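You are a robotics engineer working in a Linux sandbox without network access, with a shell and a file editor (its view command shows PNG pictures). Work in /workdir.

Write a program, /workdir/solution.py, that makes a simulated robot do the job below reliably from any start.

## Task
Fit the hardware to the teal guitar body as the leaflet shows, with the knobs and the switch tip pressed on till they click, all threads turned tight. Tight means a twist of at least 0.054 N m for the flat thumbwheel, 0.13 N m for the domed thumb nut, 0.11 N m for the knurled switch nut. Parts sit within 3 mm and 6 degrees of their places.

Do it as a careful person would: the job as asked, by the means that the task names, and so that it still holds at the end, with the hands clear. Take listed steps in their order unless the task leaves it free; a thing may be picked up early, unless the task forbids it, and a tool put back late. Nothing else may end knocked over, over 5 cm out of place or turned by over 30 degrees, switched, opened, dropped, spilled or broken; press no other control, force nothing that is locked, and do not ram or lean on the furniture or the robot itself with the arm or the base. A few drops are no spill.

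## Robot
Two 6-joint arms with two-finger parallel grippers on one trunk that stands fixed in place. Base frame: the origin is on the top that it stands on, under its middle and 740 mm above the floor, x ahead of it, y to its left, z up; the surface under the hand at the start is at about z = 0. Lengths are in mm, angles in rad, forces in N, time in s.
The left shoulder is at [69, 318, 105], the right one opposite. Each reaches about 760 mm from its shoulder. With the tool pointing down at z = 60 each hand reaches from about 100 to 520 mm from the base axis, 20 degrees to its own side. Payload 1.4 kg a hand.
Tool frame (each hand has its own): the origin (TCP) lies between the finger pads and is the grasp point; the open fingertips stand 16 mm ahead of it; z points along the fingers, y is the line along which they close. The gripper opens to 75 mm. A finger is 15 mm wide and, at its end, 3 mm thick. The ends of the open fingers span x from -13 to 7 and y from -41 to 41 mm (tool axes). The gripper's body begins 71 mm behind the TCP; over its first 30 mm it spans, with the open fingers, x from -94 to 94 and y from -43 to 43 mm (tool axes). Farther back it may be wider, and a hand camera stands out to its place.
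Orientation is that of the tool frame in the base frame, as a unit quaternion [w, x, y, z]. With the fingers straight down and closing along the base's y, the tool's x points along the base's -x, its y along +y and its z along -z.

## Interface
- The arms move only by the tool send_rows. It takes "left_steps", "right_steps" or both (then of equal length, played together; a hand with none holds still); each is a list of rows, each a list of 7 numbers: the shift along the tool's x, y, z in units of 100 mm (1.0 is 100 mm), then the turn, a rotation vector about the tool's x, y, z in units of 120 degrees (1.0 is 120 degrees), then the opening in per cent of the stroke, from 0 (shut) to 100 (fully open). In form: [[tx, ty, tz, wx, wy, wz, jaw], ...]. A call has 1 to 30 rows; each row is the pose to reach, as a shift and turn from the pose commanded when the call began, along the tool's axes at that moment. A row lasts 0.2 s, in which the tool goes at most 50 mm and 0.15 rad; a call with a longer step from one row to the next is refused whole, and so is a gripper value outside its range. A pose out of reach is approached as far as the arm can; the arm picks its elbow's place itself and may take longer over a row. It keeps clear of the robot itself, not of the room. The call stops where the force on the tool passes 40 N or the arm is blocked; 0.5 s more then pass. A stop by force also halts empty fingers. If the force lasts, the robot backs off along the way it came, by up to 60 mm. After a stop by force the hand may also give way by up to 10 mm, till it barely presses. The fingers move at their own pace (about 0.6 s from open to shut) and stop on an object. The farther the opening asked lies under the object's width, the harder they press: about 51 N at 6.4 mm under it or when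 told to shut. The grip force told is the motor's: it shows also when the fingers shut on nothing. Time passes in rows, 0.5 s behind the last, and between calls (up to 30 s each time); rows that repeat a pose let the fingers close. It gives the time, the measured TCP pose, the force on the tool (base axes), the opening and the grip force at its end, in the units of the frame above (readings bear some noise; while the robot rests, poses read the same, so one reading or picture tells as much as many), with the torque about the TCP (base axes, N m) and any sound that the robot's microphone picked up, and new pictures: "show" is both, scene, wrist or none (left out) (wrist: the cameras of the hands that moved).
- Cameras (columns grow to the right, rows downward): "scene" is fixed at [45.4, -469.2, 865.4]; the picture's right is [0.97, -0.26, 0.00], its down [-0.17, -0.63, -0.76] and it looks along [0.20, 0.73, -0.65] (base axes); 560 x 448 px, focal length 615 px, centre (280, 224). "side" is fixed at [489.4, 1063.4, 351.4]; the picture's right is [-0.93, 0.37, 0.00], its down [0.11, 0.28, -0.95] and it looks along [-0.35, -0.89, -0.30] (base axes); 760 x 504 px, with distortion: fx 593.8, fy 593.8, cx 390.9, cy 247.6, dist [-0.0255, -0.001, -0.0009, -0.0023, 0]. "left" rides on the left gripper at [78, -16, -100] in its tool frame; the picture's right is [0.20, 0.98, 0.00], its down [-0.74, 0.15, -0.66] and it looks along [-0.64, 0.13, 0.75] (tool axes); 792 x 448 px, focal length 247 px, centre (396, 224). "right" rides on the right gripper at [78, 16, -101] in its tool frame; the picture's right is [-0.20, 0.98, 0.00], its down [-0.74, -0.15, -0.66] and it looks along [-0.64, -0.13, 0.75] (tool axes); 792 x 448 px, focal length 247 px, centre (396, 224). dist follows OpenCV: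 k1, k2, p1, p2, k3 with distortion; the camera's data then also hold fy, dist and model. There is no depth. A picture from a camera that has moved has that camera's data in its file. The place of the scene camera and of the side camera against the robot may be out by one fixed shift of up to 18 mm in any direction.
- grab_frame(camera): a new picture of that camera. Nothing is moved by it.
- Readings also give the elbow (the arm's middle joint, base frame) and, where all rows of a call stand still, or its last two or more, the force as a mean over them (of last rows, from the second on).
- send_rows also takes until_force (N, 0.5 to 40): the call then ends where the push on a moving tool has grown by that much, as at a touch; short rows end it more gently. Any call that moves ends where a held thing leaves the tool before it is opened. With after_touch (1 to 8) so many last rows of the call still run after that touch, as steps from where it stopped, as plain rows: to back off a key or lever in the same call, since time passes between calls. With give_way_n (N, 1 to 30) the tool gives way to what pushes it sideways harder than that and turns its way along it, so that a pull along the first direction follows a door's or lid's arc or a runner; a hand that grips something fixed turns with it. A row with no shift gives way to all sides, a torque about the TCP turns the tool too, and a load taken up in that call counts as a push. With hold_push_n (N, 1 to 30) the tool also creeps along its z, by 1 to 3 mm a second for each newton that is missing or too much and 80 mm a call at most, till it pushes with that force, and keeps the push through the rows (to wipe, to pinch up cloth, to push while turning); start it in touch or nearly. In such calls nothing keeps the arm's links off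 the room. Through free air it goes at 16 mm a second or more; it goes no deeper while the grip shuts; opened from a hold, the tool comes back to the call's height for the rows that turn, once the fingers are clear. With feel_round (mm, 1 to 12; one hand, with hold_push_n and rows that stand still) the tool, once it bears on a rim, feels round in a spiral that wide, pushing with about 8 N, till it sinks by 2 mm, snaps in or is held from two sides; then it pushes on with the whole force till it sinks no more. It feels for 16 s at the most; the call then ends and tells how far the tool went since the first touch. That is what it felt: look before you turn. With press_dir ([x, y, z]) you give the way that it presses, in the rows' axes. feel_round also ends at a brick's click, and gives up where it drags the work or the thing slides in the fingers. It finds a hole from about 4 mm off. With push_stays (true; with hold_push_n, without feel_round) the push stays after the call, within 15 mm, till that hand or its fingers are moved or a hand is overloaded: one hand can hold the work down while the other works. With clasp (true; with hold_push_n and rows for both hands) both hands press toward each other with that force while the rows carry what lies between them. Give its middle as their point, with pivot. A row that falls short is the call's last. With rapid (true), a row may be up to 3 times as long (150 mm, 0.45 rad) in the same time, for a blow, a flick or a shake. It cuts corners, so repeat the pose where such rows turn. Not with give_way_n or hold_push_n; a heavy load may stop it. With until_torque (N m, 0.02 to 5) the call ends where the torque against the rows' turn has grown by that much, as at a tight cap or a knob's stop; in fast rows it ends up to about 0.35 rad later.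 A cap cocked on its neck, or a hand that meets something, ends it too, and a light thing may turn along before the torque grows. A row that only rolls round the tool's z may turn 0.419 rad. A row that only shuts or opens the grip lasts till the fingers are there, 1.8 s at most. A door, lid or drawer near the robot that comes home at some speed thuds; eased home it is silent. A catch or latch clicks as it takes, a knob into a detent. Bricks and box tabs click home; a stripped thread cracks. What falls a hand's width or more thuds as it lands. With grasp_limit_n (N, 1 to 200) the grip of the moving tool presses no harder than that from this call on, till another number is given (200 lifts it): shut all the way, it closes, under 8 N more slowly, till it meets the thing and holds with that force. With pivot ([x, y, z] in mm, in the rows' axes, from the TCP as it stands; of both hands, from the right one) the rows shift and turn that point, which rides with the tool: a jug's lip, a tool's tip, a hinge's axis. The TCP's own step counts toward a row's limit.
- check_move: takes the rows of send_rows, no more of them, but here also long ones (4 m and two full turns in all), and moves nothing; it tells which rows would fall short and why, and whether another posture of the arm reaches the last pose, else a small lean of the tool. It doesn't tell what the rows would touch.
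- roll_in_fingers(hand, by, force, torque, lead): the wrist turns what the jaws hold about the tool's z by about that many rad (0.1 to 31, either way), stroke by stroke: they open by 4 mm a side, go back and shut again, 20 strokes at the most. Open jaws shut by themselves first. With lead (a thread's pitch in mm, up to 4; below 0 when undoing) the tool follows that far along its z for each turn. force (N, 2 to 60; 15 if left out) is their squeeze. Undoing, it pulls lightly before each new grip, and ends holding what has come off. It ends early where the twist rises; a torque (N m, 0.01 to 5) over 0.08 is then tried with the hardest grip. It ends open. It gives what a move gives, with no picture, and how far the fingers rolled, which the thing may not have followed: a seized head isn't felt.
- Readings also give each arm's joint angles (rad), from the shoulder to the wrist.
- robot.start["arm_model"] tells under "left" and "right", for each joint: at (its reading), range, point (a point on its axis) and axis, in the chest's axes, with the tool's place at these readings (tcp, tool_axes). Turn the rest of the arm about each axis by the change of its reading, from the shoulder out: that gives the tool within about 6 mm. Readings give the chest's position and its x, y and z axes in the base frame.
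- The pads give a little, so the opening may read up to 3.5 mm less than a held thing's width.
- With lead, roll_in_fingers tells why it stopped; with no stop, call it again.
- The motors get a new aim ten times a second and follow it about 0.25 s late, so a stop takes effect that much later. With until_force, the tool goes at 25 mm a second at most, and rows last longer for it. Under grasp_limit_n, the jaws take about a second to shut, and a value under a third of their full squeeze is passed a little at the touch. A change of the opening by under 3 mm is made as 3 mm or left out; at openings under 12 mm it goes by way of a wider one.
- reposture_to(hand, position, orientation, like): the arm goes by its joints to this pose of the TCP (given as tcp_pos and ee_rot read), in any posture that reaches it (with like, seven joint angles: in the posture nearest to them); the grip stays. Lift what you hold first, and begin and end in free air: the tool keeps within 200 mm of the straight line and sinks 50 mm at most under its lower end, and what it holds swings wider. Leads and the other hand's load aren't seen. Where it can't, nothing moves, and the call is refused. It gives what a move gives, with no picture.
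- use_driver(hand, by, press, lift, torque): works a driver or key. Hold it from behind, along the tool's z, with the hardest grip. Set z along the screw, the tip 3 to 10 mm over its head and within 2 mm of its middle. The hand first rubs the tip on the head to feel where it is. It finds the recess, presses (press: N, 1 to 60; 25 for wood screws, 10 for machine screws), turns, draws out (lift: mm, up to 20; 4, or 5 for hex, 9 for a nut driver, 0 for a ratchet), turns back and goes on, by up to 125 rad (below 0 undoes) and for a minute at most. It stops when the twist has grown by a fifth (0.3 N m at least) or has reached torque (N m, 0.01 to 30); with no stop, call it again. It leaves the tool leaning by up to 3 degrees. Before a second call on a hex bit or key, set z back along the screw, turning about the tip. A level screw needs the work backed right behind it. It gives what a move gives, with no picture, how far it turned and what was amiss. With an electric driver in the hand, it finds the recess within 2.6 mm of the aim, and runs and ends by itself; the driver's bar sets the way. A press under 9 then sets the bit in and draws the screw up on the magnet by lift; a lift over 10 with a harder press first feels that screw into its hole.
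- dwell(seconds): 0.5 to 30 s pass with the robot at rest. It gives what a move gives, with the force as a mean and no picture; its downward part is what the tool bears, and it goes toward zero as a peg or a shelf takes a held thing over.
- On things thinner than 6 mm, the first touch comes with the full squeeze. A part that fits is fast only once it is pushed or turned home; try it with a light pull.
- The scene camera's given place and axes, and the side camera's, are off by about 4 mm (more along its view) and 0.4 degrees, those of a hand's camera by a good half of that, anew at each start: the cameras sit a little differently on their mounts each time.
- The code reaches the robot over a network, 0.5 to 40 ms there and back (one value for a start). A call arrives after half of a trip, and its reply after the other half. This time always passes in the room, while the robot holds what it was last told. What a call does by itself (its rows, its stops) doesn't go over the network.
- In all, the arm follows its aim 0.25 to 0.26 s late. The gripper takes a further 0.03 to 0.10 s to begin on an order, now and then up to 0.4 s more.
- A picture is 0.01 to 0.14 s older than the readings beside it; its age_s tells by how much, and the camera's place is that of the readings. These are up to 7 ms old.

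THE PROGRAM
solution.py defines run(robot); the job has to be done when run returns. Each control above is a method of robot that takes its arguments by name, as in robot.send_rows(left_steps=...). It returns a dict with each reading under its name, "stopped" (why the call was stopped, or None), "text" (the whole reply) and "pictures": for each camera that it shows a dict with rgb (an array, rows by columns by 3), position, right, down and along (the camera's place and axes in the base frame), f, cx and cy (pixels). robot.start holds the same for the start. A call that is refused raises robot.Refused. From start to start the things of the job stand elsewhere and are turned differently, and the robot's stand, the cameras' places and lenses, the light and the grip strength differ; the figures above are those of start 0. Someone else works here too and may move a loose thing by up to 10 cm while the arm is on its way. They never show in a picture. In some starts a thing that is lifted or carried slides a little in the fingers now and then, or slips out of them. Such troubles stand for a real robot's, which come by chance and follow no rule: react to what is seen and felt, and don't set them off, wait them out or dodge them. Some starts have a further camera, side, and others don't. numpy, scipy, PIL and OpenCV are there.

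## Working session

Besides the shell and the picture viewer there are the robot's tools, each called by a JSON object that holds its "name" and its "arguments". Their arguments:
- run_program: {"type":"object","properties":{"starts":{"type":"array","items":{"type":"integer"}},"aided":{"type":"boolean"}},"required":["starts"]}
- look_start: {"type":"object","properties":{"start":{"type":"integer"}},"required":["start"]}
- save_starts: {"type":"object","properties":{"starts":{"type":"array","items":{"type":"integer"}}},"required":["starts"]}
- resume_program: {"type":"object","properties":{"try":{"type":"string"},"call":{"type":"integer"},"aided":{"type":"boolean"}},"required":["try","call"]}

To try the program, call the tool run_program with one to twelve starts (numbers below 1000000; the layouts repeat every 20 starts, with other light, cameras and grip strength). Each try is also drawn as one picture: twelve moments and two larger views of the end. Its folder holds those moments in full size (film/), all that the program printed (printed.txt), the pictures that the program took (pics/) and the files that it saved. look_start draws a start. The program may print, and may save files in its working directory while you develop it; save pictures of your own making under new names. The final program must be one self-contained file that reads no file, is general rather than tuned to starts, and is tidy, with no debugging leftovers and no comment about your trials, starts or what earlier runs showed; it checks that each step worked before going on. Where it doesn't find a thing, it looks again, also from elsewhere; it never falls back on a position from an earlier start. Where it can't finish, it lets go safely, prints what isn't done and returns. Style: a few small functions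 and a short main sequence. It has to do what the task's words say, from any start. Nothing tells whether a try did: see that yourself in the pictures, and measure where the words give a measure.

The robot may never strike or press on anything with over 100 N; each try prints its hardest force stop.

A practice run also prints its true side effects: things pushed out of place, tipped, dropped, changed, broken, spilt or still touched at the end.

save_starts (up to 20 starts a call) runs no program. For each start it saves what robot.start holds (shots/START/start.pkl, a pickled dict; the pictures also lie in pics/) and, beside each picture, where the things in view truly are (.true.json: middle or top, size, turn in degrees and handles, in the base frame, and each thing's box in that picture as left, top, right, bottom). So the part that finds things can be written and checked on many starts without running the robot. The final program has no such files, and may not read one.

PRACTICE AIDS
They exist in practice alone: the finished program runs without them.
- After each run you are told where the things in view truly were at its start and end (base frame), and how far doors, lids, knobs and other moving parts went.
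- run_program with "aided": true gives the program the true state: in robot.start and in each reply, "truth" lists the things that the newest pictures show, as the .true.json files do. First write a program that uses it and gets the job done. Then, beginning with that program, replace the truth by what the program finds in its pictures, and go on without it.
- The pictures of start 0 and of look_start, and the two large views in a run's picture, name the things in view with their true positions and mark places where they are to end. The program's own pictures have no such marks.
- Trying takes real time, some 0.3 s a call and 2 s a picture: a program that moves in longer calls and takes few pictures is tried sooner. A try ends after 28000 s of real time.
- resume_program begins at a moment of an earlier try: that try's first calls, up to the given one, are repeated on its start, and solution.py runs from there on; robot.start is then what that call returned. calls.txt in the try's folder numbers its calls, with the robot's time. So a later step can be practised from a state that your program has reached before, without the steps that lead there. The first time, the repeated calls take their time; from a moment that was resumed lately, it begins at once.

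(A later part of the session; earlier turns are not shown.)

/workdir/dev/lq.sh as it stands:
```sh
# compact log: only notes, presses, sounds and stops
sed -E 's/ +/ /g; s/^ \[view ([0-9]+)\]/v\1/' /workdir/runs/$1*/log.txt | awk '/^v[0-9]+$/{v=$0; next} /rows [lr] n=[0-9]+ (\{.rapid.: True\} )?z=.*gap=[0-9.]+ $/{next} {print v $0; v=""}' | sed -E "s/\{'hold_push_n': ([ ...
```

```bash
cd /workdir; cat src/10_geometry.py src/20_shapes.py
```

```text
"""Fit the hardware to the teal guitar body, in the order of the leaflet.

Everything is measured with the hand cameras, by fitting the outlines of known
shapes to the edges in a picture. Lengths are in mm and angles in degrees.
"""
import contextlib
import functools
import itertools
import re
from dataclasses import dataclass, field

import cv2
import numpy as np
from scipy import fft

inv, norm, rad = np.linalg.inv, np.linalg.norm, np.radians


class Trouble(Exception):
    """A step did not work out."""


class Cramped(Trouble):
    """The robot is in its own way."""


class Lost(Exception):
    """The job cannot be finished."""


# ------------------------------------------------------------------ poses

def twist(x):
    """The pose for a shift and a rotation vector (rad)."""
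    pose = np.eye(4)
    pose[:3, :3], pose[:3, 3] = cv2.Rodrigues(np.array(x[3:], float))[0], x[:3]
    return pose


def untwist(pose):
    return np.r_[pose[:3, 3], cv2.Rodrigues(np.ascontiguousarray(pose[:3, :3]))[0].ravel()]


def shift(x=0.0, y=0.0, z=0.0):
    return twist([x, y, z, 0, 0, 0])


def turn(degrees, axis=(0, 0, 1)):
    return twist([0, 0, 0, *rad(degrees) * np.array(axis, float)])


def apply(pose, points):
    return np.asarray(points) @ pose[:3, :3].T + pose[:3, 3]


def bearing(vector):
    return np.degrees(np.arctan2(vector[1], vector[0]))


def tilt(pose):
    """The angle between a pose's z axis and the vertical."""
    return np.degrees(np.arccos(min(1.0, abs(pose[2, 2]))))


def spread(x, y, z, lean, yaw):
    """Standard deviations of a pose."""
    return np.r_[x, y, z, rad([lean, lean, yaw])]


def span(reach, step=0.5):
    return np.arange(-reach, reach + step / 2, step)


def upright(pose):
    return shift(*pose[:3, 3]) @ turn(bearing(pose[:3, 0]))


def leant(degrees):
    """A hand's pose, tipped back toward its camera."""
    return turn(-degrees, (0, 1, 0))


def pointed(hand, way, degrees):
    """A hand's pose, leant about the fingertips so that they point a way."""
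    heading = rad(bearing(way))
    return shift(*hand[:3, 3]) @ turn(degrees, (np.sin(heading), -np.cos(heading), 0)) @ shift(*-hand[:3, 3]) @ hand


def poised(hand, height):
    """A hand's pose, raised a little and then drawn back along its fingers."""
    return shift(z=6) @ hand @ shift(z=height - 6)


def line(start, end, step, angle):
    """Poses from one to another, in even steps no longer than so many mm and rad."""
    move = untwist(inv(start) @ end)
    count = int(max(norm(move[:3]) / step, norm(move[3:]) / angle)) + 1
    return [start @ twist(move * k / count) for k in range(1, count + 1)]


# ------------------------------------------------------------------ shapes
# A shape is a list of convex point sets: solids, and flat marks such as holes.
# A part stands on its origin, with its long side along x.

def disc(radius, z, x=0.0, y=0.0):
    angle = rad(np.arange(0, 360, 12))
    return np.c_[x + radius * np.cos(angle), y + radius * np.sin(angle), np.full(30, z)]


def plate(length, width, z, corner=0.0, x=0.0, y=0.0):
    angle = rad(np.arange(7.5, 360, 15))
    rim = np.c_[np.cos(angle), np.sin(angle)]
    rim = np.sign(rim) * [length / 2 - corner, width / 2 - corner] + corner * rim / rim.max()
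    return np.c_[rim + [x, y], np.full(24, z)]


def lathe(profile, x=0.0, y=0.0):
    return np.vstack([disc(radius, z, x, y) for radius, z in profile])


def bar(length, width, foot, top, corner=0.0, bevel=0.0, x=0.0, y=0.0):
    return np.vstack([plate(length - 2 * cut, width - 2 * cut, z, max(corner - cut, 0), x, y)
                      for cut, z in ((0, foot), (0, top - bevel), (bevel, top))])


def peg(radius, foot, top, x, y):
    return lathe([(radius, foot), (radius, top - 1), (radius - 0.8, top)], x, y)


# A hand's frame lies between the fingertips, with z up the fingers and x away from the camera.
TCP = shift(z=15) @ turn(180, (0, 1, 0))
FINGER_CUTS = [(-6.1, 5.6, -0.1, 3.1, 1.0), (-5.9, 24.7, 0.4, 5.8, 22.9), (-6.2, 76.7, 4.3, 28.8, 79.0)]
GRIPPER = [(x, y, z) for x, z in ((-94, 86), (0, 86), (38, 86), (76, 86), (94, 86), (0, 125), (44, 125), (44, 170))
           for y in span(45, 15)]


def fingers(gap):
    """The lower and upper halves of both fingers."""
    cuts = [np.array([[front, gap / 2 + inner, z], [front, gap / 2 + outer, z], [back, gap / 2 + inner, z]])
            for front, back, inner, outer, z in FINGER_CUTS]
    return [np.vstack(cuts[k:k + 2]) * [1, side, 1] for side in (1, -1) for k in (0, 1)]


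def hand_points(gap):
    """Points along the edges of the fingers, and of the gripper's body behind them."""
    corners = np.reshape([(x, side * (gap / 2 + y), z) for side in (1, -1) for front, back, inner, outer, z in FINGER_CUTS
                          for x, y in ((front, inner), (front, outer), (back, inner))], (2, 3, 3, 3))
    edges = [corners[:, k] + share * (corners[:, k + 1] - corners[:, k]) for k in (0, 1) for share in np.arange(8) / 8]
    return np.vstack([np.reshape(edges, (-1, 3)), GRIPPER])


# The body's origin is on its top, in the middle of the cavity next to the bridge.
# Its edge is rounded off beyond the outline of the flat top.
BODY_HEIGHT, BODY_ROUNDING = 44.0, 5.0
BODY_OUTLINE = np.float32([
    (-80.2, 153.1), (-104.7, 140.2), (-122.5, 123.8), (-134.9, 104.3), (-141.8, 82.3), (-143, 59.6), (-138.5, 36.4),
    (-128.9, 11.4), (-98.7, -46.1), (-95.2, -56.5), (-93, -68.3), (-93.6, -81.4), (-98.2, -96.6), (-112, -129.9),
    (-116.1, -149.2), (-115.6, -165.1), (-111.4, -181.2), (-104.6, -193.7), (-95.2, -202.1), (-88.1, -203.8),
    (-79.3, -201.1), (-72, -193.7), (-65.9, -182.4), (-55.4, -156), (-49.7, -148.9), (-45.1, -146.6),
    (-37.5, -148.9), (-24.6, -160), (-13.7, -163.3), (-1.9, -163.4), (27.8, -159.9), (44.8, -161.2), (49.2, -162.4),
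    (56.3, -174.2), (61.2, -187.7), (70.6, -227.5), (75.7, -239), (86.3, -248.2), (93.1, -250.3), (100.7, -248.7),
    (104.6, -245.4), (112.8, -234.5), (119.2, -214.9), (121.9, -190.8), (120.3, -167.5), (114.8, -144.4),
    (99.6, -104), (95.2, -86.4), (95, -71.2), (97.9, -56.8), (104.1, -40.6), (128.7, 7.4), (137.4, 29.7),
    (142.8, 51.2), (144.5, 71.9), (143, 91.4), (138.6, 105.5), (132.8, 111.9), (126.7, 113.2), (101.8, 107),
    (90.1, 105.7), (76.6, 108.3), (63.3, 116), (52.1, 125.5), (32.9, 143.8), (22.4, 152), (11.9, 157.7),
    (-0.5, 161.6), (-24.5, 163.7), (-52.3, 160.9)])
LEAFLET_FOOT = shift(168, 335, -BODY_HEIGHT)
BRIDGE_CAVITY, NECK_CAVITY, JACK_CAVITY, SWITCH = (0, 0), (0, -76), (-78, -32), (72, -90)
POSTS, STUDS = [(-37, 46), (37, 46)], [(-41, 88), (41, 88)]
NECK_POTS, TAIL_POTS = [(-110, 26), (-80, 58)], [(-116, 84), (-82, 122)]
POTS = NECK_POTS + TAIL_POTS
CAVITIES = [plate(71.4, 39.4, 0, 0, *BRIDGE_CAVITY), plate(71.4, 39.4, 0, 0, *NECK_CAVITY),
            plate(19.4, 41.4, 0, 0, *JACK_CAVITY), plate(44, 45.2, 0, 0, 0, -135.7)]
PEGS = ([peg(1.9, 1.9, 22.7, *at) for at in POSTS] + [lathe([(5.1, 0), (5.1, 1.9)], *at) for at in POSTS]
        + [peg(2.9, 2, 11.8, *at) for at in POTS] + [lathe([(4.7, 0), (4.7, 2)], *at) for at in POTS]
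        + [peg(2.8, 0, 21.6, *at) for at in STUDS] + [peg(5.7, 0, 11, *SWITCH), peg(1.8, 11, 26.4, *SWITCH)])


# Least and most brightness, warmth and greenness of a finish, against the bench round it.
GOLD, CHROME = ((-9, -9, 0.07), (9, 9, 9)), ((-1, -9, -9), (9, -0.02, 0.04))
BLACK, CREAM = ((-9, -9, -9), (-0.2, 0.12, 0.05)), ((0.15, -9, -9), (9, 0.07, 0.09))
ORANGE, MIXED = ((-0.5, 0.3, -9), (9, 9, 9)), ((-9, -9, -9), (9, 9, 9))


@dataclass(eq=False)
class Kind:
    """A kind of part."""
    name: str
    size: tuple     # length, width and height
    finish: tuple
    solids: list    # the outlines that a camera can rely on
    marks: list     # holes and other flat outlines on them
    face: list      # its level outlines as seen from above, all at about one height
    grip: float = 0     # the height at which the fingertips hold it
    tipped: float = 0   # how far it has fallen over

    shape = property(lambda self: self.solids + self.marks)
    round = property(lambda self: self.size[0] == self.size[1])
    small = property(lambda self: self.size[0] < 40)

    def footprint(self, margin=0.0, z=0.0):
        length, width = np.add(self.size[:2], 2 * margin)
        return plate(length, width, z, width / 2 if self.round else max(margin, 0) + 2)

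    def volume(self):
        return np.vstack([self.footprint(), self.footprint(0, self.size[2])])

    def on_edge(self):
        """The pose on an edge from which it topples toward standing: over an end if it is small, else over a side."""
        pose = turn(70, (0, 1, 0)) if self.small else turn(min(bearing(self.size[:0:-1]) + 14, 66), (1, 0, 0))
        return shift(z=-apply(pose, self.volume())[:, 2].min()) @ pose


def poles(z):
    return [disc(2.6, z, x, y) for x in range(-25, 26, 10) for y in (-9, 9)]


def holes(radius, z, apart):
    return [disc(radius, z, x) for x in (-apart / 2, apart / 2)]


def knob(name, finish):
    return Kind(name, (23.6, 23.6, 16), finish, [lathe([(11.8, 0), (11.8, 13), (11.4, 15)])], [disc(7.1, 16)],
                [disc(11.6, 15), disc(7.1, 15)])


BOBBINS = [bar(68, 18.6, 2.5, 25.3, 8.7, 0.5, 0, y) for y in (-9.2, 9.2)]
JACK = Kind('jack plate', (55, 28, 18), CHROME, [bar(55, 27.5, 12, 14.5, 12.3, 0.6), plate(54, 26.5, 14.5, 11.8)],
            [disc(3, 18)], [plate(55, 27.3, 14.3, 12.3), disc(3, 14.3)], grip=10)
GOLD_PICKUP = Kind('gold pickup', (70, 38, 26), GOLD, [bar(70, 37.8, 0, 25, 2.6, 1.5)], poles(25.3),
                   [plate(69, 37, 25, 2), *poles(25)], grip=14)
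BLACK_PICKUP = Kind('black pickup', (70, 38, 26), BLACK, [bar(69.6, 37.6, 0, 2.5, 1.5), *BOBBINS], poles(25.7),
                    [plate(68, 37, 25.4, 8.7), *poles(25.4)], grip=14)
WASHER = Kind('washer', (34, 34, 4), CREAM, [lathe([(17.1, 0), (17.1, 4)])], [disc(6.2, 4)], [disc(17, 4), disc(6.2, 4)])
WHEEL = Kind('thumbwheel', (21, 21, 6), GOLD, [lathe([(10.6, 0), (10.6, 5.2), (10, 5.8)])],
             [disc(2.2, 5.8), disc(10.3, 5.7)], [disc(10.5, 5.6), disc(2.1, 5.6)])
RING = Kind('ring', (90, 48, 8), CREAM, [bar(90, 47.8, 0, 7.6, 1.3)], [plate(71.5, 39.3, 7.6)],
            [plate(90, 48, 7.6, 1.3), plate(71.5, 39.3, 7.6)])
NUT = Kind('switch nut', (19.5, 19.5, 6), BLACK, [lathe([(9.7, 0), (9.7, 5.8)])], [], [disc(9.7, 3), disc(5.6, 3)])
TAILPIECE = Kind('tailpiece', (102, 18, 14), CHROME, [bar(102, 18, 11.5, 14, 7, 2.4)], holes(3.3, 14, 82),
                 [plate(101, 17, 13.5, 7), *holes(3.3, 13.5, 82)])
BRIDGE = Kind('bridge', (90, 14, 13), GOLD, [bar(90, 13.8, 0, 10, 6, 1)], holes(2.3, 10, 74),
              [plate(90, 14, 10, 6), *holes(2.3, 10, 74)])
TIP = Kind('switch tip', (10.4, 10.4, 16), CREAM, [lathe([(5.2, 0), (5.2, 13.2), (3.5, 16)])], [], [disc(5.2, 13)])
DOME = Kind('domed nut', (18, 18, 13), CHROME,
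            [lathe([(9, 0), (9, 9.3)]), lathe([(9, 9.3), (8, 10.6), (5.5, 12), (0.5, 13)])], [], [disc(9, 9.5)])
ORANGE_KNOB, BLACK_KNOB = knob('orange knob', ORANGE), knob('black knob', BLACK)


def fallen(kind, degrees, solids=None, marks=(), finish=None):
    """The kind of thing that a part is when it has fallen over."""
    solids, rest = solids or kind.solids, turn(-degrees, (0, 1, 0) if kind.small else (1, 0, 0))
    corners = apply(rest, np.vstack(solids))
    length, width, height = size = tuple(np.ceil(np.ptp(corners, axis=0) - 0.1))
    rest = shift(*-corners.min(0) - [length / 2, width / 2, 0]) @ rest
    solids, marks = ([apply(rest, points) for points in shape] for shape in (solids, marks))
    widest = height / 2 if kind.small and degrees < 180 else height
    face = [plate(length, width, widest, width / 2 if length == width else 2), *marks]
    grip = 0 if kind.small else height / 2 - 1
    return Kind(kind.name, size, finish or kind.finish, solids, marks, face, grip, degrees)


FALLEN = [fallen(JACK, 67, [*JACK.solids, bar(40.7, 18.7, 0, 12, 1)], finish=MIXED),
          fallen(GOLD_PICKUP, 90), fallen(GOLD_PICKUP, 180),
          fallen(BLACK_PICKUP, 90, finish=MIXED), fallen(BLACK_PICKUP, 180, finish=GOLD),
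          fallen(TAILPIECE, 90, [bar(102, 18, 0, 14, 7, 2.4)]), fallen(BRIDGE, 90, [*BRIDGE.solids, bar(62, 7, 10, 13)]),
          *[fallen(kind, 90) for kind in (WHEEL, TIP, DOME, ORANGE_KNOB, BLACK_KNOB)],
          fallen(TIP, 180, marks=[disc(2, 0)]),
          fallen(DOME, 180, [lathe([(9, 0), (9, 1)]), disc(0.1, 13)], [disc(2.9, 0)], MIXED),
          *[fallen(kind, 180, marks=[disc(3.1, 0)]) for kind in (ORANGE_KNOB, BLACK_KNOB)]]


@dataclass(eq=False)
class Step:
    """A part and its place on the body."""
    kind: Kind
    at: tuple
    entry: float        # the height of its foot where it meets its peg or rim
    seat: float         # and where it is home
    yaw: float = 0
    torque: float = 0   # N m that make its thread tight
    clicks: bool = False

    starts_on_top = property(lambda self: self.kind in (NUT, DOME))

    def pose(self, height):
        return shift(*self.at, height) @ turn(self.yaw)


LEAFLET = [Step(JACK, JACK_CAVITY, 0, -12.3, yaw=90), Step(GOLD_PICKUP, BRIDGE_CAVITY, 0, -12.5),
           Step(BLACK_PICKUP, NECK_CAVITY, 0, -12.5),
           Step(WASHER, SWITCH, 11, 0), *[Step(WHEEL, at, 22.7, 1.9, torque=0.054) for at in POSTS],
           *[Step(RING, at, 10, 0) for at in (BRIDGE_CAVITY, NECK_CAVITY)],
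           Step(NUT, SWITCH, 11, 4, torque=0.11), Step(TAILPIECE, (0, 88), 21.6, 0), Step(BRIDGE, (0, 46), 22.7, 7.7),
           Step(TIP, SWITCH, 26.4, 15, clicks=True), *[Step(DOME, at, 21.6, 14, torque=0.13) for at in STUDS],
           *[Step(ORANGE_KNOB, at, 11.8, 1, clicks=True) for at in NECK_POTS],
           *[Step(BLACK_KNOB, at, 11.8, 1, clicks=True) for at in TAIL_POTS]]
# Nothing but their weight holds these parts, so later steps may have knocked them off.
CHECKED_AGAIN = [step for step in LEAFLET if step.kind in (JACK, GOLD_PICKUP, BLACK_PICKUP, RING, BRIDGE)]
KINDS = list({step.kind: None for step in LEAFLET})


def rests_of(kind):
    """A kind of part, upright and in the other ways in which it can lie."""
    return [other for other in KINDS + FALLEN if other.name == kind.name]
```

```bash
cd /workdir; cat src/30_vision.py src/50_body.py; cat dev/final.py; cat dev/dbg.py; cat dev/e_mech.py; cat dev/res.sh
```

```text
# ------------------------------------------------------------------ fitting shapes to pictures

def teal(colour):
    return (colour[..., 1] - colour[..., 0]) / (colour[..., 1] + colour[..., 0] + 20)


def sample(image, pixels):
    grid = np.asarray(pixels, np.float32).reshape(-1, np.shape(pixels)[-2], 2)
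    values = cv2.remap(image, grid, None, cv2.INTER_LINEAR, borderMode=cv2.BORDER_REPLICATE)
    return values.reshape(np.shape(pixels)[:-1] + image.shape[2:])


def tones(colour):
    """Brightness, warmth (red to blue) and greenness of colours, as logarithms."""
    mix = np.float32([[0.3, 0.5, 0.2], [1, 0, -1], [-0.5, 1, -0.5]])
    return np.log(colour + np.float32(12)) @ mix.T


def grain(image, faint):
    """The direction of the edges in an image, as complex numbers of twice its angle and a size up to 1."""
    down, across = (cv2.Sobel(image, cv2.CV_32F, *order, scale=1 / 8).reshape(*image.shape[:2], -1)
                    for order in ((0, 1), (1, 0)))
    return ((across + 1j * down) ** 2).sum(2) / ((across ** 2 + down ** 2).sum(2) + faint ** 2)


def colour_grain(image):
    return grain(tones(image) * np.float32([1, 1.5, 1.5]), 0.025)


@dataclass
class Fit:
    pose: np.ndarray        # in the camera's frame
    weight: np.ndarray      # what the edges tell about a twist of that pose
    edges: int              # points of the outline that lie on an edge
    support: float          # their share of the visible outline


class View:
    """A picture of a hand camera, with the pose of the camera."""

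    def __init__(self, picture, arm):
        self.image = cv2.GaussianBlur(picture['rgb'].astype(np.float32), (0, 0), 0.6)
        self.focal, self.centre = picture['f'], np.array([picture['cx'], picture['cy']]) - 0.5
        self.joints, self.gap, self.camera = arm.joints, arm.gap, arm.hand @ arm.mount
        self.hidden = np.zeros(self.image.shape[:2], np.uint8)
        self.hidden[300:, 170:620] = 1
        self.hide(fingers(self.gap), inv(arm.mount))

    def grain(self):
        lines = colour_grain(self.image)
        return np.dstack([lines.real, lines.imag])

    def bench_tones(self):
        colours = tones(self.image[:200:4, ::4]).reshape(-1, 3)
        wooden = (colours[:, 1] > 0.1) & (colours[:, 2] < 0.1)
        return np.median(colours[wooden] if wooden.any() else colours, axis=0)

    def project(self, pose, points):
        points = apply(pose, points)
        return points[..., :2] / np.maximum(points[..., 2:], 5) * self.focal + self.centre

    def hull(self, pose, points):
        return cv2.convexHull(np.round(self.project(pose, points)).astype(np.int32))

    def hide(self, shape, pose):
        for solid in shape:
            cv2.fillConvexPoly(self.hidden, self.hull(pose, solid), 1)
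            cv2.polylines(self.hidden, [self.hull(pose, solid)], True, 1, 5)

    def shows(self, pixels):
        inside = ((pixels > 3) & (pixels < np.array(self.hidden.shape[::-1]) - 4)).all(-1)
        column, row = np.moveaxis(np.where(inside[..., None], pixels + 0.5, 0).astype(int), -1, 0)
        return inside & (self.hidden[row, column] == 0)

    def rim(self, pose):
        """Points at which the sight passes over the body's far edge, and their outward normals in the picture."""
        sides = np.roll(BODY_OUTLINE, -1, 0) - BODY_OUTLINE
        k, share = np.array([(k, at / length) for k, length in enumerate(norm(sides, axis=1))
                             for at in np.arange(1.5, length, 3)]).T
        along = np.c_[sides, 0 * sides[:, 0]][k.astype(int)]
        centres = np.c_[BODY_OUTLINE[k.astype(int)], 0 * k - BODY_ROUNDING - 0.25] + share[:, None] * along
        outward = np.cross(along, inv(pose)[:3, 3] - centres)
        outward /= norm(outward, axis=1)[:, None]
        points, normals = centres + BODY_ROUNDING * outward, outward @ pose[:2, :3].T
        far = (outward[:, 2] > 0.05) & (apply(pose, points)[:, 2] > 30)
        return np.c_[points, normals / norm(normals, axis=1)[:, None], 0 * k][far]

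    def outline(self, shape, pose, screens=(), of_body=False):
        """Visible points on a shape's outlines, and their outward normals in the picture."""
        heights = np.full(self.hidden.shape, -1e3, np.float32)
        for solid in sorted([*shape, *screens], key=lambda points: points[:, 2].max()):
            if np.ptp(solid[:, 2]) > 0 and apply(pose, solid)[:, 2].min() > 10:
                cv2.fillConvexPoly(heights, self.hull(pose, solid), solid[:, 2].max())
        found = [self.rim(pose) if of_body else np.zeros((0, 6))]
        for solid in shape:
            if apply(pose, solid)[:, 2].min() > 10:
                pixels = self.project(pose, solid)
                start = cv2.convexHull(pixels.astype(np.float32), returnPoints=False).ravel()
                end = np.roll(start, -1)
                side = pixels[end] - pixels[start]
                length = norm(side, axis=1) + 1e-9
                along = np.arange(1, min(length.sum(), 3000), 2.0)
                k = np.searchsorted(np.cumsum(length), along)
                share = 1 - (np.cumsum(length)[k] - along) / length[k]
                points = solid[start[k]] + share[:, None] * (solid[end[k]] - solid[start[k]])
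                normals = side[k, ::-1] * [1, -1] / length[k, None]
                found.append(np.c_[points, normals, np.full(len(k), solid[:, 2].max())])
        points, normals, top = np.split(np.vstack(found), [3, 5], axis=1)
        pixels = self.project(pose, points)
        seen = np.flatnonzero(self.shows(pixels))
        outer, inner = (heights[tuple(np.round(pixels[seen] + step * normals[seen]).astype(int).T[::-1])]
                        for step in (2.5, -1.5))
        seen = seen[(outer < points[seen, 2] + 0.5) & (inner < top[seen, 0] + 0.1)]
        return points[seen], normals[seen]

    def edges(self, pixels, normals, reach, on_teal):
        """How far along each normal the likeliest edge lies, and how strong it is."""
        steps = np.arange(-reach - 3, reach + 3.1, 0.5)
        line, across = pixels[:, None] + steps[:, None] * normals[:, None], normals[:, None, ::-1] * [1, -1]
        colours = sum(sample(self.image, line + side * across) for side in (-1, 0, 1)) / 3
        slope = norm(colours[:, 6:-4] - colours[:, 4:-6], axis=2)
        inner, outer, steps = colours[:, 1:-9], colours[:, 9:-1], steps[5:-5]
        strength = slope / np.sqrt(20 + (inner + outer).mean(2) / 2)
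        inner, outer = teal(inner[on_teal]), teal(outer[on_teal])
        strength[on_teal] *= np.clip([(outer - inner) / 0.15, outer / 0.1 + 0.5, (0.12 - inner) / 0.1], 0, 1).prod(0)
        peaks = (slope[:, 1:-1] >= slope[:, 2:]) & (slope[:, 1:-1] > slope[:, :-2])
        strength = strength[:, 1:-1] * peaks * np.exp(-(steps[1:-1] / reach) ** 2)
        row, best = np.arange(len(pixels)), strength.argmax(1)
        left, middle, right = (slope[row, best + k] for k in range(3))
        return steps[best + 1] + 0.25 * (left - right) / np.minimum(left - 2 * middle + right, -1e-6), strength[row, best]

    def fit(self, shape, guess, doubt, reaches=(4, 3, 2, 2), screens=(), of_body=False, start=None):
        """Move a shape from a guessed pose, no further than doubt suggests, onto the picture's edges."""
        pose = guess if start is None else start
        for reach in reaches:
            points, normals = self.outline(shape, pose, screens, of_body)
            if len(points) < 6:
                return Fit(pose, np.zeros((6, 6)), 0, 0.0)
            pixels = self.project(pose, points)
            offset, strength = self.edges(pixels, normals, reach, of_body & (points[:, 2] >= 0))
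            goal, trust = (pixels * normals).sum(1) + offset, np.clip(strength / 0.6 - 0.5, 0, 1)
            for _ in range(3):
                seen = apply(pose, points)
                error = goal - (self.project(pose, points) * normals).sum(1)
                pull = np.c_[normals, -(normals * seen[:, :2]).sum(1) / seen[:, 2]] * self.focal / seen[:, 2:]
                pull = pull @ pose[:3, :3]
                slopes = np.c_[pull, np.cross(points, pull)]
                weights = trust / (1 + (4 * error / reach) ** 2) / (reach / 2) ** 2
                weight = slopes.T @ (slopes * weights[:, None])
                away = untwist(inv(guess) @ pose) / doubt ** 2
                pose = pose @ twist(np.linalg.solve(weight + np.diag(doubt ** -2), slopes.T @ (weights * error) - away))
        hits = trust * (abs(error) < 0.9)
        return Fit(pose, weight, int(hits.sum()), hits.mean())

    def agreement(self, shape, pose, screens=()):
        """How well the picture's edges run along each point of a shape's outlines, from -1 to 1."""
        points, normals = self.outline(shape, pose, screens)
        if len(points) < 4:
            return np.zeros(1)
        pixels, expected = self.project(pose, points), (normals @ [1, -1j]) ** 2
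        beside = [sample(self.grain, pixels + side * normals) @ [1, 1j] for side in (-0.5, 0.5)]
        return (beside * expected).real.max(0)

    def snap(self, kind, pose, xs, ys):
        """A part's pose, shifted within its own plane to where its outlines best match the picture."""
        points, normals = self.outline(kind.shape, pose)
        if len(points) < 4:
            return pose
        shifts = np.array(list(itertools.product(xs, ys, [0])))
        pixels = self.project(pose, points + shifts[:, None])
        match = (sample(self.grain, pixels) @ [1, 1j] * (normals @ [1, -1j]) ** 2).real * self.shows(pixels)
        return pose @ shift(*shifts[match.mean(1).argmax()])

    def likeness(self, kind, pose):
        """How much a part at a pose looks like the picture, up to 1."""
        whole = self.agreement(kind.shape, pose).mean()
        return min(whole, self.agreement(kind.marks, pose, kind.solids).mean() + 0.25) if kind.marks else whole

    def from_above(self, plane, xs, ys):
        """The picture, redrawn on a grid in a plane; and where that is seen."""
        grid = np.stack(np.broadcast_arrays(xs[:, None], ys[None], 0), -1)
        pixels = self.project(inv(self.camera) @ plane, grid)
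        return sample(self.image, pixels), self.shows(pixels)


# ------------------------------------------------------------------ the body, and calibration by it

def spot_body(view):
    """A rough pose of the body, from the shape of its teal top."""
    xs, ys = np.arange(0, 760, 2.0), np.arange(-560, 560, 2.0)
    colour, seen = view.from_above(shift(z=BODY_HEIGHT), xs, ys)
    top = (np.clip(teal(colour) / 0.1, -1, 1) * seen).astype(np.float32)
    best = (-1, None)
    for yaw in range(-42, 43, 6):
        outlines = [np.round(outline[:, :2] @ turn(yaw)[1::-1, :2].T / 2 + 145).astype(np.int32)
                    for outline in (BODY_OUTLINE, *CAVITIES)]
        inside = cv2.fillPoly(np.zeros((291, 291), np.uint8), outlines, 1)
        bands = cv2.dilate(inside, np.ones((15, 15))) - cv2.erode(inside, np.ones((15, 15)))
        match = cv2.filter2D(top, -1, np.float32(bands * (2.0 * inside - 1) / bands.sum()))
        i, j = np.unravel_index(match.argmax(), match.shape)
        best = max(best, (match[i, j], shift(xs[i], ys[j], BODY_HEIGHT) @ turn(yaw)), key=lambda pair: pair[0])
    return best[1]


def fit_body(view, rough, screens=()):
    guess, doubt = inv(view.camera) @ rough, spread(15, 15, 15, 5, 5)
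    first = view.fit(CAVITIES, guess, doubt, (12, 9, 7, 5, 4), [*PEGS, *screens], True)
    return view.fit(CAVITIES + PEGS, guess, doubt, (4, 3, 3, 2, 2), screens, True, first.pose)


def seat_camera(arm, views):
    """Find where the camera sits on the hand, from the fingers in its pictures."""
    mounts, guess, doubt = [], inv(arm.mount), spread(3, 3, 3, 0.01, 0.01)
    for view in views:
        masked, view.hidden = view.hidden, np.zeros_like(view.hidden)
        view.hidden[270:] = 1
        fits = [view.fit(fingers(view.gap), guess, doubt, (8, 6, 4, 3, 2, 2), start=guess @ shift(x, y))
                for x in span(3, 3) for y in span(6, 3)]
        mounts.append(inv(max(fits, key=lambda fit: fit.edges).pose)[:3, 3])
        view.hidden = masked
    arm.mount[:3, 3] = np.median(mounts, axis=0)


def calibrate(arms, sights, body):
    """Find the arms' errors and the body's pose, from (arm, view, fit) of the body."""
    def unpack(values):
        for arm, errors in zip(arms, values[4:].reshape(len(arms), -1)):
            arm.errors = errors * LIKELY_ERRORS
        return shift(values[0], values[1], BODY_HEIGHT + values[2]) @ turn(values[3])

    def misfits(values):
        placed = unpack(values)
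        return np.array([scale @ untwist(inv(fit.pose) @ inv(arm.hand_at(view.joints) @ arm.mount) @ placed)
                         for (arm, view, fit), scale in zip(sights, scales)])

    play = np.diag(spread(0.7, 0.7, 0.7, 0.2, 0.2) ** 2)
    scales = [inv(np.linalg.cholesky(play + inv(fit.weight + 1e-6 * np.eye(6)))) for _, _, fit in sights]
    values = np.r_[body[:2, 3], 0, bearing(body[:3, 0]), np.zeros(len(arms) * len(LIKELY_ERRORS))]
    prior = np.r_[0, 0, 1, 0, np.ones(len(values) - 4)]
    for tolerance in (1000, 30, 8, 4):
        misfit = misfits(values)
        slopes = np.array([(misfits(values + step) - misfit).ravel() * 100 for step in np.eye(len(values)) / 100])
        weights = np.repeat(1 / (1 + (norm(misfit, axis=1) / tolerance) ** 2), 6)
        weighed = slopes * weights
        values -= np.linalg.solve(weighed @ slopes.T + np.diag(prior), weighed @ misfit.ravel() + prior * values)
    return unpack(values)


def look_from(arm, radius, out, roll, stoop=0):
    """A view from some distance and direction from the arm's foot; stooping, the camera looks down more steeply."""
    place = shift(*arm.foot, TRAVEL_HEIGHT + 10 - stoop) @ turn(out) @ shift(radius)
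    arm.travel(arm.aloft(place @ turn(roll) @ leant(-stoop)))
    return arm.look()


def sight_body(view):
    fit = fit_body(view, spot_body(view))
    return fit if fit.support > 0.6 and fit.edges > 200 else None


def find_body(arms):
    """Look for the body with one hand after the other, and return its rough pose."""
    for out, arm in itertools.product((-40, -10, -65), arms):
        view = look_from(arm, 270, out * np.sign(arm.foot[1]), 0)
        fit = sight_body(view)
        if fit:
            return view.camera @ fit.pose
    raise Trouble('the teal body was not found')


def study_body(arms, body):
    """Look at the body from several sides with each hand, and calibrate the arms by it."""
    sights = []
    for arm in arms:
        middle, views = apply(body, [-10, -10, 0])[:2] - arm.foot, []
        for roll, back in ((-95, 30), (-50, 40), (0, 130), (0, 20), (50, 40), (95, 30)):
            place = middle - apply(turn(bearing(middle) + roll), [back, 0, 0])[:2]
            views.append(look_from(arm, min(norm(place), 460), bearing(place), roll))
        seat_camera(arm, views)
        fits = [(arm, view, sight_body(view)) for view in views]
        sights += [sight for sight in fits if sight[2]]
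    return calibrate(arms, sights, body)
# the clean build: the sources without their logging lines
import glob,re,ast
src=''.join(open(f).read() for f in sorted(glob.glob('/workdir/src/[0-9]*.py')))
src=''.join(l for l in src.splitlines(True) if not re.match(r'\s*(log|checkpoint|calibrated)\(',l))
ast.parse(src);assert not re.search(r'(?<![.\w])(log|checkpoint|calibrated|show)\(',src)
open('/workdir/solution.py','w').write(src);print(len(src.splitlines()),'lines, widest',max(map(len,src.splitlines())))
# ---- debug harness
import pickle, time, traceback, os, glob
np.set_printoptions(precision=2, suppress=True, linewidth=200)
_log = open('log.txt', 'w', buffering=1)
_n = [0]
def log(*a): print(*a, file=_log)
_view_init = View.__init__
def _vi(self, picture, arm):
    _view_init(self, picture, arm); _n[0] += 1; self.n = _n[0]
    cv2.imwrite(f'v{self.n:03d}.png', picture['rgb'][:, :, ::-1], [cv2.IMWRITE_PNG_COMPRESSION, 1])
    pickle.dump(dict(side=arm.side, joints=arm.joints, gap=arm.gap, hand=arm.hand, mount=arm.mount.copy(), truth=_truth[0], call=_calls[0], load=arm.load and (arm.load.kind.name, arm.load.pose.copy()), opening=arm.opening), open(f'v{self.n:03d}.pkl', 'wb'))
    log(f'  [view {self.n}]')
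View.__init__ = _vi
_calls = [0]; _truth = [None]; _cpu = [time.process_time()]
class Spy:
    def __init__(s, robot): s._r = robot; s.start = robot.start; s.Refused = robot.Refused
    def __getattr__(s, name):
        f = getattr(s._r, name)
        def call(**k):
            cpu = time.process_time() - _cpu[0]; r = f(**k); _calls[0] += 1; _cpu[0] = time.process_time(); _truth[0] = r.get('truth')
            if cpu > 0.7: log('  cpu %.1f' % cpu)
            if name not in ('grab_frame', 'check_move'):
                side = k.get('hand') or ('left' if 'left_steps' in k else 'right' if 'right_steps' in k else 'left')
                opts = {a: b for a, b in k.items() if not a.endswith('_steps') and a not in ('press_dir', 'hand')}
                known = ('time_s', 'left_', 'right_', 'chest', 'left joints', 'right joints', 'truth')
                extra = ' | '.join(l for l in r['text'].split('\n') if l and not l.startswith(known) and not l.startswith('stops so far'))
                log(f"  #{_calls[0]} t={r['time_s']} {name.replace('send_rows', 'rows')} {side[0]} n={len(k.get(side + '_steps', []))} {opts or ''} z={r[side + '_tcp_pos'][2]} Fz={r[side + '_contact_force'][2]} gap={r[side + '_finger_gap']} {extra.replace('; the commanded pose is now the measured one', '')}")
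            return r
        return call
def show(T): return untwist(T) * [1, 1, 1, 57.296, 57.296, 57.296]
def checkpoint(bench, step):
    P = lambda parts: [(p.kind.name, p.pose, p.score) for p in parts]
    arms = [{k: v for k, v in a.__dict__.items() if k not in ('robot', 'partner', 'reply')} | {'load': a.load and P([a.load])} for a in bench.arms]
    pickle.dump(dict(body=bench.body, leaflet=bench.leaflet, loose=P(bench.loose), fitted=P(bench.fitted.values()), ground=bench.ground, extra=(LEAFLET.index(step),), arms=arms), open(f'ck{_calls[0]:04d}.pkl', 'wb'))
    if step is LEAFLET[0] and not any(a.load for a in bench.arms):
        for p in bench.loose: log(p.kind.name, show(p.pose), p.score)
    log('CHECKPOINT', _calls[0], LEAFLET.index(step), step.kind.name, 'held' if any(a.load for a in bench.arms) else '')
def restore(robot, name, call):
    d = glob.glob(f'/workdir/runs/{name}*')[0]; s = pickle.load(open(f'{d}/ck{call:04d}.pkl', 'rb')); KN = {k.name: k for k in KINDS}
    for f in ('start.pkl', 'cal.pkl'): open(f, 'wb').write(open(f'{d}/{f}', 'rb').read())
    P = lambda parts: [Part(KN[n], p, sc) for n, p, sc in parts]
    arms = []
    for state in s['arms']:
        a = Arm.__new__(Arm); a.__dict__.update(dict(table=0.0, load=None) | {k: v for k, v in state.items() if k not in ('berth', 'clicked')}); a.robot, a.reply = robot, robot.start; arms.append(a)
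        a.load = a.load and P(a.load)[0]
    arms[0].partner, arms[1].partner = arms[::-1]; _calls[0] = call
    return Bench(arms, s['body'], s.get('leaflet', s['body'] @ shift(168, 335, -BODY_HEIGHT)), P(s['loose']), dict(zip(LEAFLET, P(s['fitted']))), s.get('ground', [p[1][:2, 3] for p in s['loose']])), s['extra'][0]
def calibrated(bench):
    robot = bench.arms[0].robot; log('body', show(bench.body))
    pickle.dump({k: v for k, v in robot.start.items() if k != 'pictures'} | {'pictures': {s: robot.start['pictures'][s] for s in ('left', 'right')}}, open('start.pkl', 'wb'))
    pickle.dump((bench.body, [(a.errors, a.mount) for a in bench.arms], _n[0]), open('cal.pkl', 'wb'))
_run = run
def run(robot):
    try: _run(Spy(robot))
    except Exception: log(traceback.format_exc()); print('CRASH')
# usage: res.sh RUN CALL UPTO [file]
cd /workdir/dev; echo "RUN, CALL, UPTO = '$1', $2, $3" > /tmp/par.py; python3 build.py dbg.py /tmp/par.py ${4:-e_res.py}
```

```bash
cd /workdir/dev; bash sm.sh 055_start426 | tail -14; grep -n "dropped\|set down\|TROUBLE" ../runs/055_start426/log.txt | cut -c1-260 | tail -40; cat e_res.py
```

```text
487:789 10 bridge r0 . . AT(-0.5 0.1 17.1) sits 0.86@8.4 
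518:845 11 switch tip r0 . AT(-0.1 0.4 23.1) snap sits 0.94@17.3 
549:879 12 domed nut r0 . [558 the left hand stopped in row 4 (left hand): the held thing l] v202 dropped [(180, 148.0, 10.0, 3.0, 0.89), (180, 147.0, 10.0, 3.0, 0.89), (180, 147.0, 10.0, 3.0,  r0 . v209 dropped [(180, 290.0, 137.0, 3.0, 0.84), (180, 291.0, 137.0, 3.0, 0.84), (180, 291.0, 136.0, 3. . v216 dropped [(180, 285.0, 135.0, 3.0, 0.85), (180, 285.0, 135.0, 3.0, 0.85), (180, 284.0, 135.0, 3. . v224 dropped [(180, 290.0, 137.0, 3.0, 0.84), (180, 290.0, 138.0, 3.0, 0.83), (180, 290.0, 138.0, 3. . v231 dropped [(180, 294.0, 133.0, 3.0, 0.79), (180, 293.0, 134.0, 3.0, 0.79), (180, 293.0, 134.0, 3. [596 the domed nut is not ready to be taken] r0 . v239 dropped [] . . AT(-0.1 0.2 19.9) pull(19.46>19.55) tight@2066 sits 0.78@15.1 
691:1205 13 domed nut r12.0 v287 dropped [] [709 the domed nut is no longer where it was] r12.0 v293 dropped [] [713 the domed nut is no longer where it was] r12.0 v299 dropped [] [717 the domed nut is no longer where it was] r12.0 . v325 dropped [] [741 the fingers missed the domed nut] r12.0 v331 dropped [] [745 the domed nut is no longer where it was] r12.0 . . v359 dropped [(0, 334.0, 229.0, 3.0, 0.81), (0, 335.0, 228.0, 3.0, 0.8), (0, 335.0, 228.0, 3.0, 0.8) . . AT(0.2 0.4 19.8) pull(19.74>19.7) tight@2092 sits 0.87@15.5 
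861:1611 14 orange knob l0 . AT(0.1 0.2 3.0) snap sits 0.96@1.7 
892:1646 15 orange knob l0 . AT(-0.2 -1.2 12.9) AT(0.2 0.1 5.4) snap sits 0.92@1.5 
935:1692 16 black knob l0 . AT(0.2 0.4 3.7) snap sits 0.89@1.2 
968:1727 17 black knob l0 . AT(0.2 -0.1 7.4) snap sits 0.90@1.9 
998:1760 0 jack plate r0 sits 0.95@-12.5 
1003:1764 1 gold pickup r0 sits 0.92@-12.9 
1008:1766 2 black pickup r0 sits 0.86@-12.7 
1013:1768 6 ring r0 sits 0.96@0.9 
1018:1770 7 ring r0 sits 0.96@0.2 
1023:1772 10 bridge r0 sits 0.83@11.2 sits 0.83@7.5
135:    set down [129.92 -60.77   2.85  -0.15  -0.16 -30.02]
354:    dropped [(0, 351.0, 246.0, 2.0, 0.95), (0, 350.0, 247.0, 2.0, 0.95), (0, 350.0, 246.0, 3.0, 0.95), (0, 349.0, 248.0, 2.0, 0.95), (0, 350.0, 246.0, 2.0, 0.95)]
355:TROUBLE the washer is no longer where it was
377:    set down [132.4   40.06   2.79  -0.09  -0.56 -89.95]
472:    set down [129.98  39.2    2.27  -0.42  -0.02 120.18]
628:    set down [131.44  39.84   2.62  -0.28   0.13  90.04]
765:    set down [129.82  62.69   2.27  -0.2   -0.17   0.03]
842:    set down [ 128.03   62.75    2.77    0.24   -0.36 -179.9 ]
919:    set down [ 131.28   40.46    2.61    0.13   -0.36 -119.93]
1096:TROUBLE the left hand stopped in row 1 (left hand): the held thing left the tool; the commanded pose is now the measured one
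1111:    dropped [(0, 132.0, 45.0, 3.0, 0.82), (0, 133.0, 45.0, 2.0, 0.82), (0, 132.0, 45.0, 3.0, 0.82), (0, 133.0, 44.0, 3.0, 0.8), (90, 131.0, 44.0, 3.0, 0.73), (90, 131.0, 45.0, 3.0, 0.7), (90, 136.0, 46.0, 3.0, 0.69), (90, 136.0, 46.0, 3.0, 0.66), (90, 127
1187:    set down [ 130.29   39.28    2.76    0.22   -0.78 -150.14]
1321:TROUBLE the left hand stopped in row 4 (left hand): the held thing left the tool; the commanded pose is now the measured one
1336:    dropped [(180, 148.0, 10.0, 3.0, 0.89), (180, 147.0, 10.0, 3.0, 0.89), (180, 147.0, 10.0, 3.0, 0.89), (180, 148.0, 11.0, 3.0, 0.89), (180, 147.0, 10.0, 3.0, 0.89), (0, 148.0, 9.0, 3.0, 0.76), (0, 146.0, 9.0, 3.0, 0.76), (0, 149.0, 10.0, 3.0, 0.73), (0
1357:    set down [291.37 138.29  13.45 -54.81  54.42  77.66]
1372:    dropped [(180, 290.0, 137.0, 3.0, 0.84), (180, 291.0, 137.0, 3.0, 0.84), (180, 291.0, 136.0, 3.0, 0.84), (180, 290.0, 138.0, 3.0, 0.84), (180, 290.0, 138.0, 3.0, 0.84), (0, 291.0, 137.0, 3.0, 0.76), (0, 290.0, 137.0, 3.0, 0.76), (0, 291.0, 135.0, 3.0,
1392:    set down [290.66 140.53  10.01 -54.49  54.49  77.8 ]
1407:    dropped [(180, 285.0, 135.0, 3.0, 0.85), (180, 285.0, 135.0, 3.0, 0.85), (180, 284.0, 135.0, 3.0, 0.84), (180, 284.0, 136.0, 3.0, 0.83), (180, 284.0, 137.0, 3.0, 0.82), (0, 285.0, 133.0, 3.0, 0.75), (0, 285.0, 135.0, 3.0, 0.75), (0, 284.0, 136.0, 3.0,
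1435:    set down [290.12 139.9   10.83 -54.87  54.34  77.84]
1450:    dropped [(180, 290.0, 137.0, 3.0, 0.84), (180, 290.0, 138.0, 3.0, 0.83), (180, 290.0, 138.0, 3.0, 0.83), (180, 289.0, 138.0, 3.0, 0.83), (180, 289.0, 137.0, 3.0, 0.82), (0, 290.0, 136.0, 3.0, 0.76), (0, 291.0, 137.0, 3.0, 0.75), (0, 291.0, 136.0, 3.0,
1470:    set down [292.48 139.35  11.13 -54.81  54.34  77.53]
1485:    dropped [(180, 294.0, 133.0, 3.0, 0.79), (180, 293.0, 134.0, 3.0, 0.79), (180, 293.0, 134.0, 3.0, 0.79), (180, 294.0, 135.0, 3.0, 0.76), (0, 294.0, 132.0, 3.0, 0.71), (0, 294.0, 135.0, 3.0, 0.69)]
1486:TROUBLE the domed nut is not ready to be taken
1515:    set down [290.41 137.65  11.12 -55.13  54.58  77.47]
1530:    dropped []
1554:    set down [ 131.19   40.26    2.41    0.26   -0.45 -120.27]
1788:    dropped []
1789:TROUBLE the domed nut is no longer where it was
1809:    dropped []
1810:TROUBLE the domed nut is no longer where it was
1831:    dropped []
1832:TROUBLE the domed nut is no longer where it was
1919:    dropped []
1920:TROUBLE the fingers missed the domed nut
1941:    dropped []
1942:TROUBLE the domed nut is no longer where it was
2018:    set down [331.04 219.69   2.86  -0.56  -0.32  60.08]
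2041:    set down [330.78 218.97  14.21 -37.04  63.32  51.78]
2056:    dropped [(0, 334.0, 229.0, 3.0, 0.81), (0, 335.0, 228.0, 3.0, 0.8), (0, 335.0, 228.0, 3.0, 0.8), (0, 335.0, 228.0, 3.0, 0.8), (0, 335.0, 229.0, 3.0, 0.8)]
2080:    set down [128.38  41.03   2.2   -0.14  -0.05   0.35]
def run(robot):
    robot = Spy(robot)
    bench, k = restore(robot, RUN, CALL)
    try:
        if any(arm.load for arm in bench.arms):
            try: fit_part(bench, LEAFLET[k])
            except Trouble as trouble: log('TROUBLE', trouble); persist(lambda: do_step(bench, LEAFLET[k]), 8)
            k += 1
        for step in LEAFLET[k:UPTO]:
            checkpoint(bench, step)
            persist(lambda: do_step(bench, step), 8)
    except Exception: log(traceback.format_exc())
```

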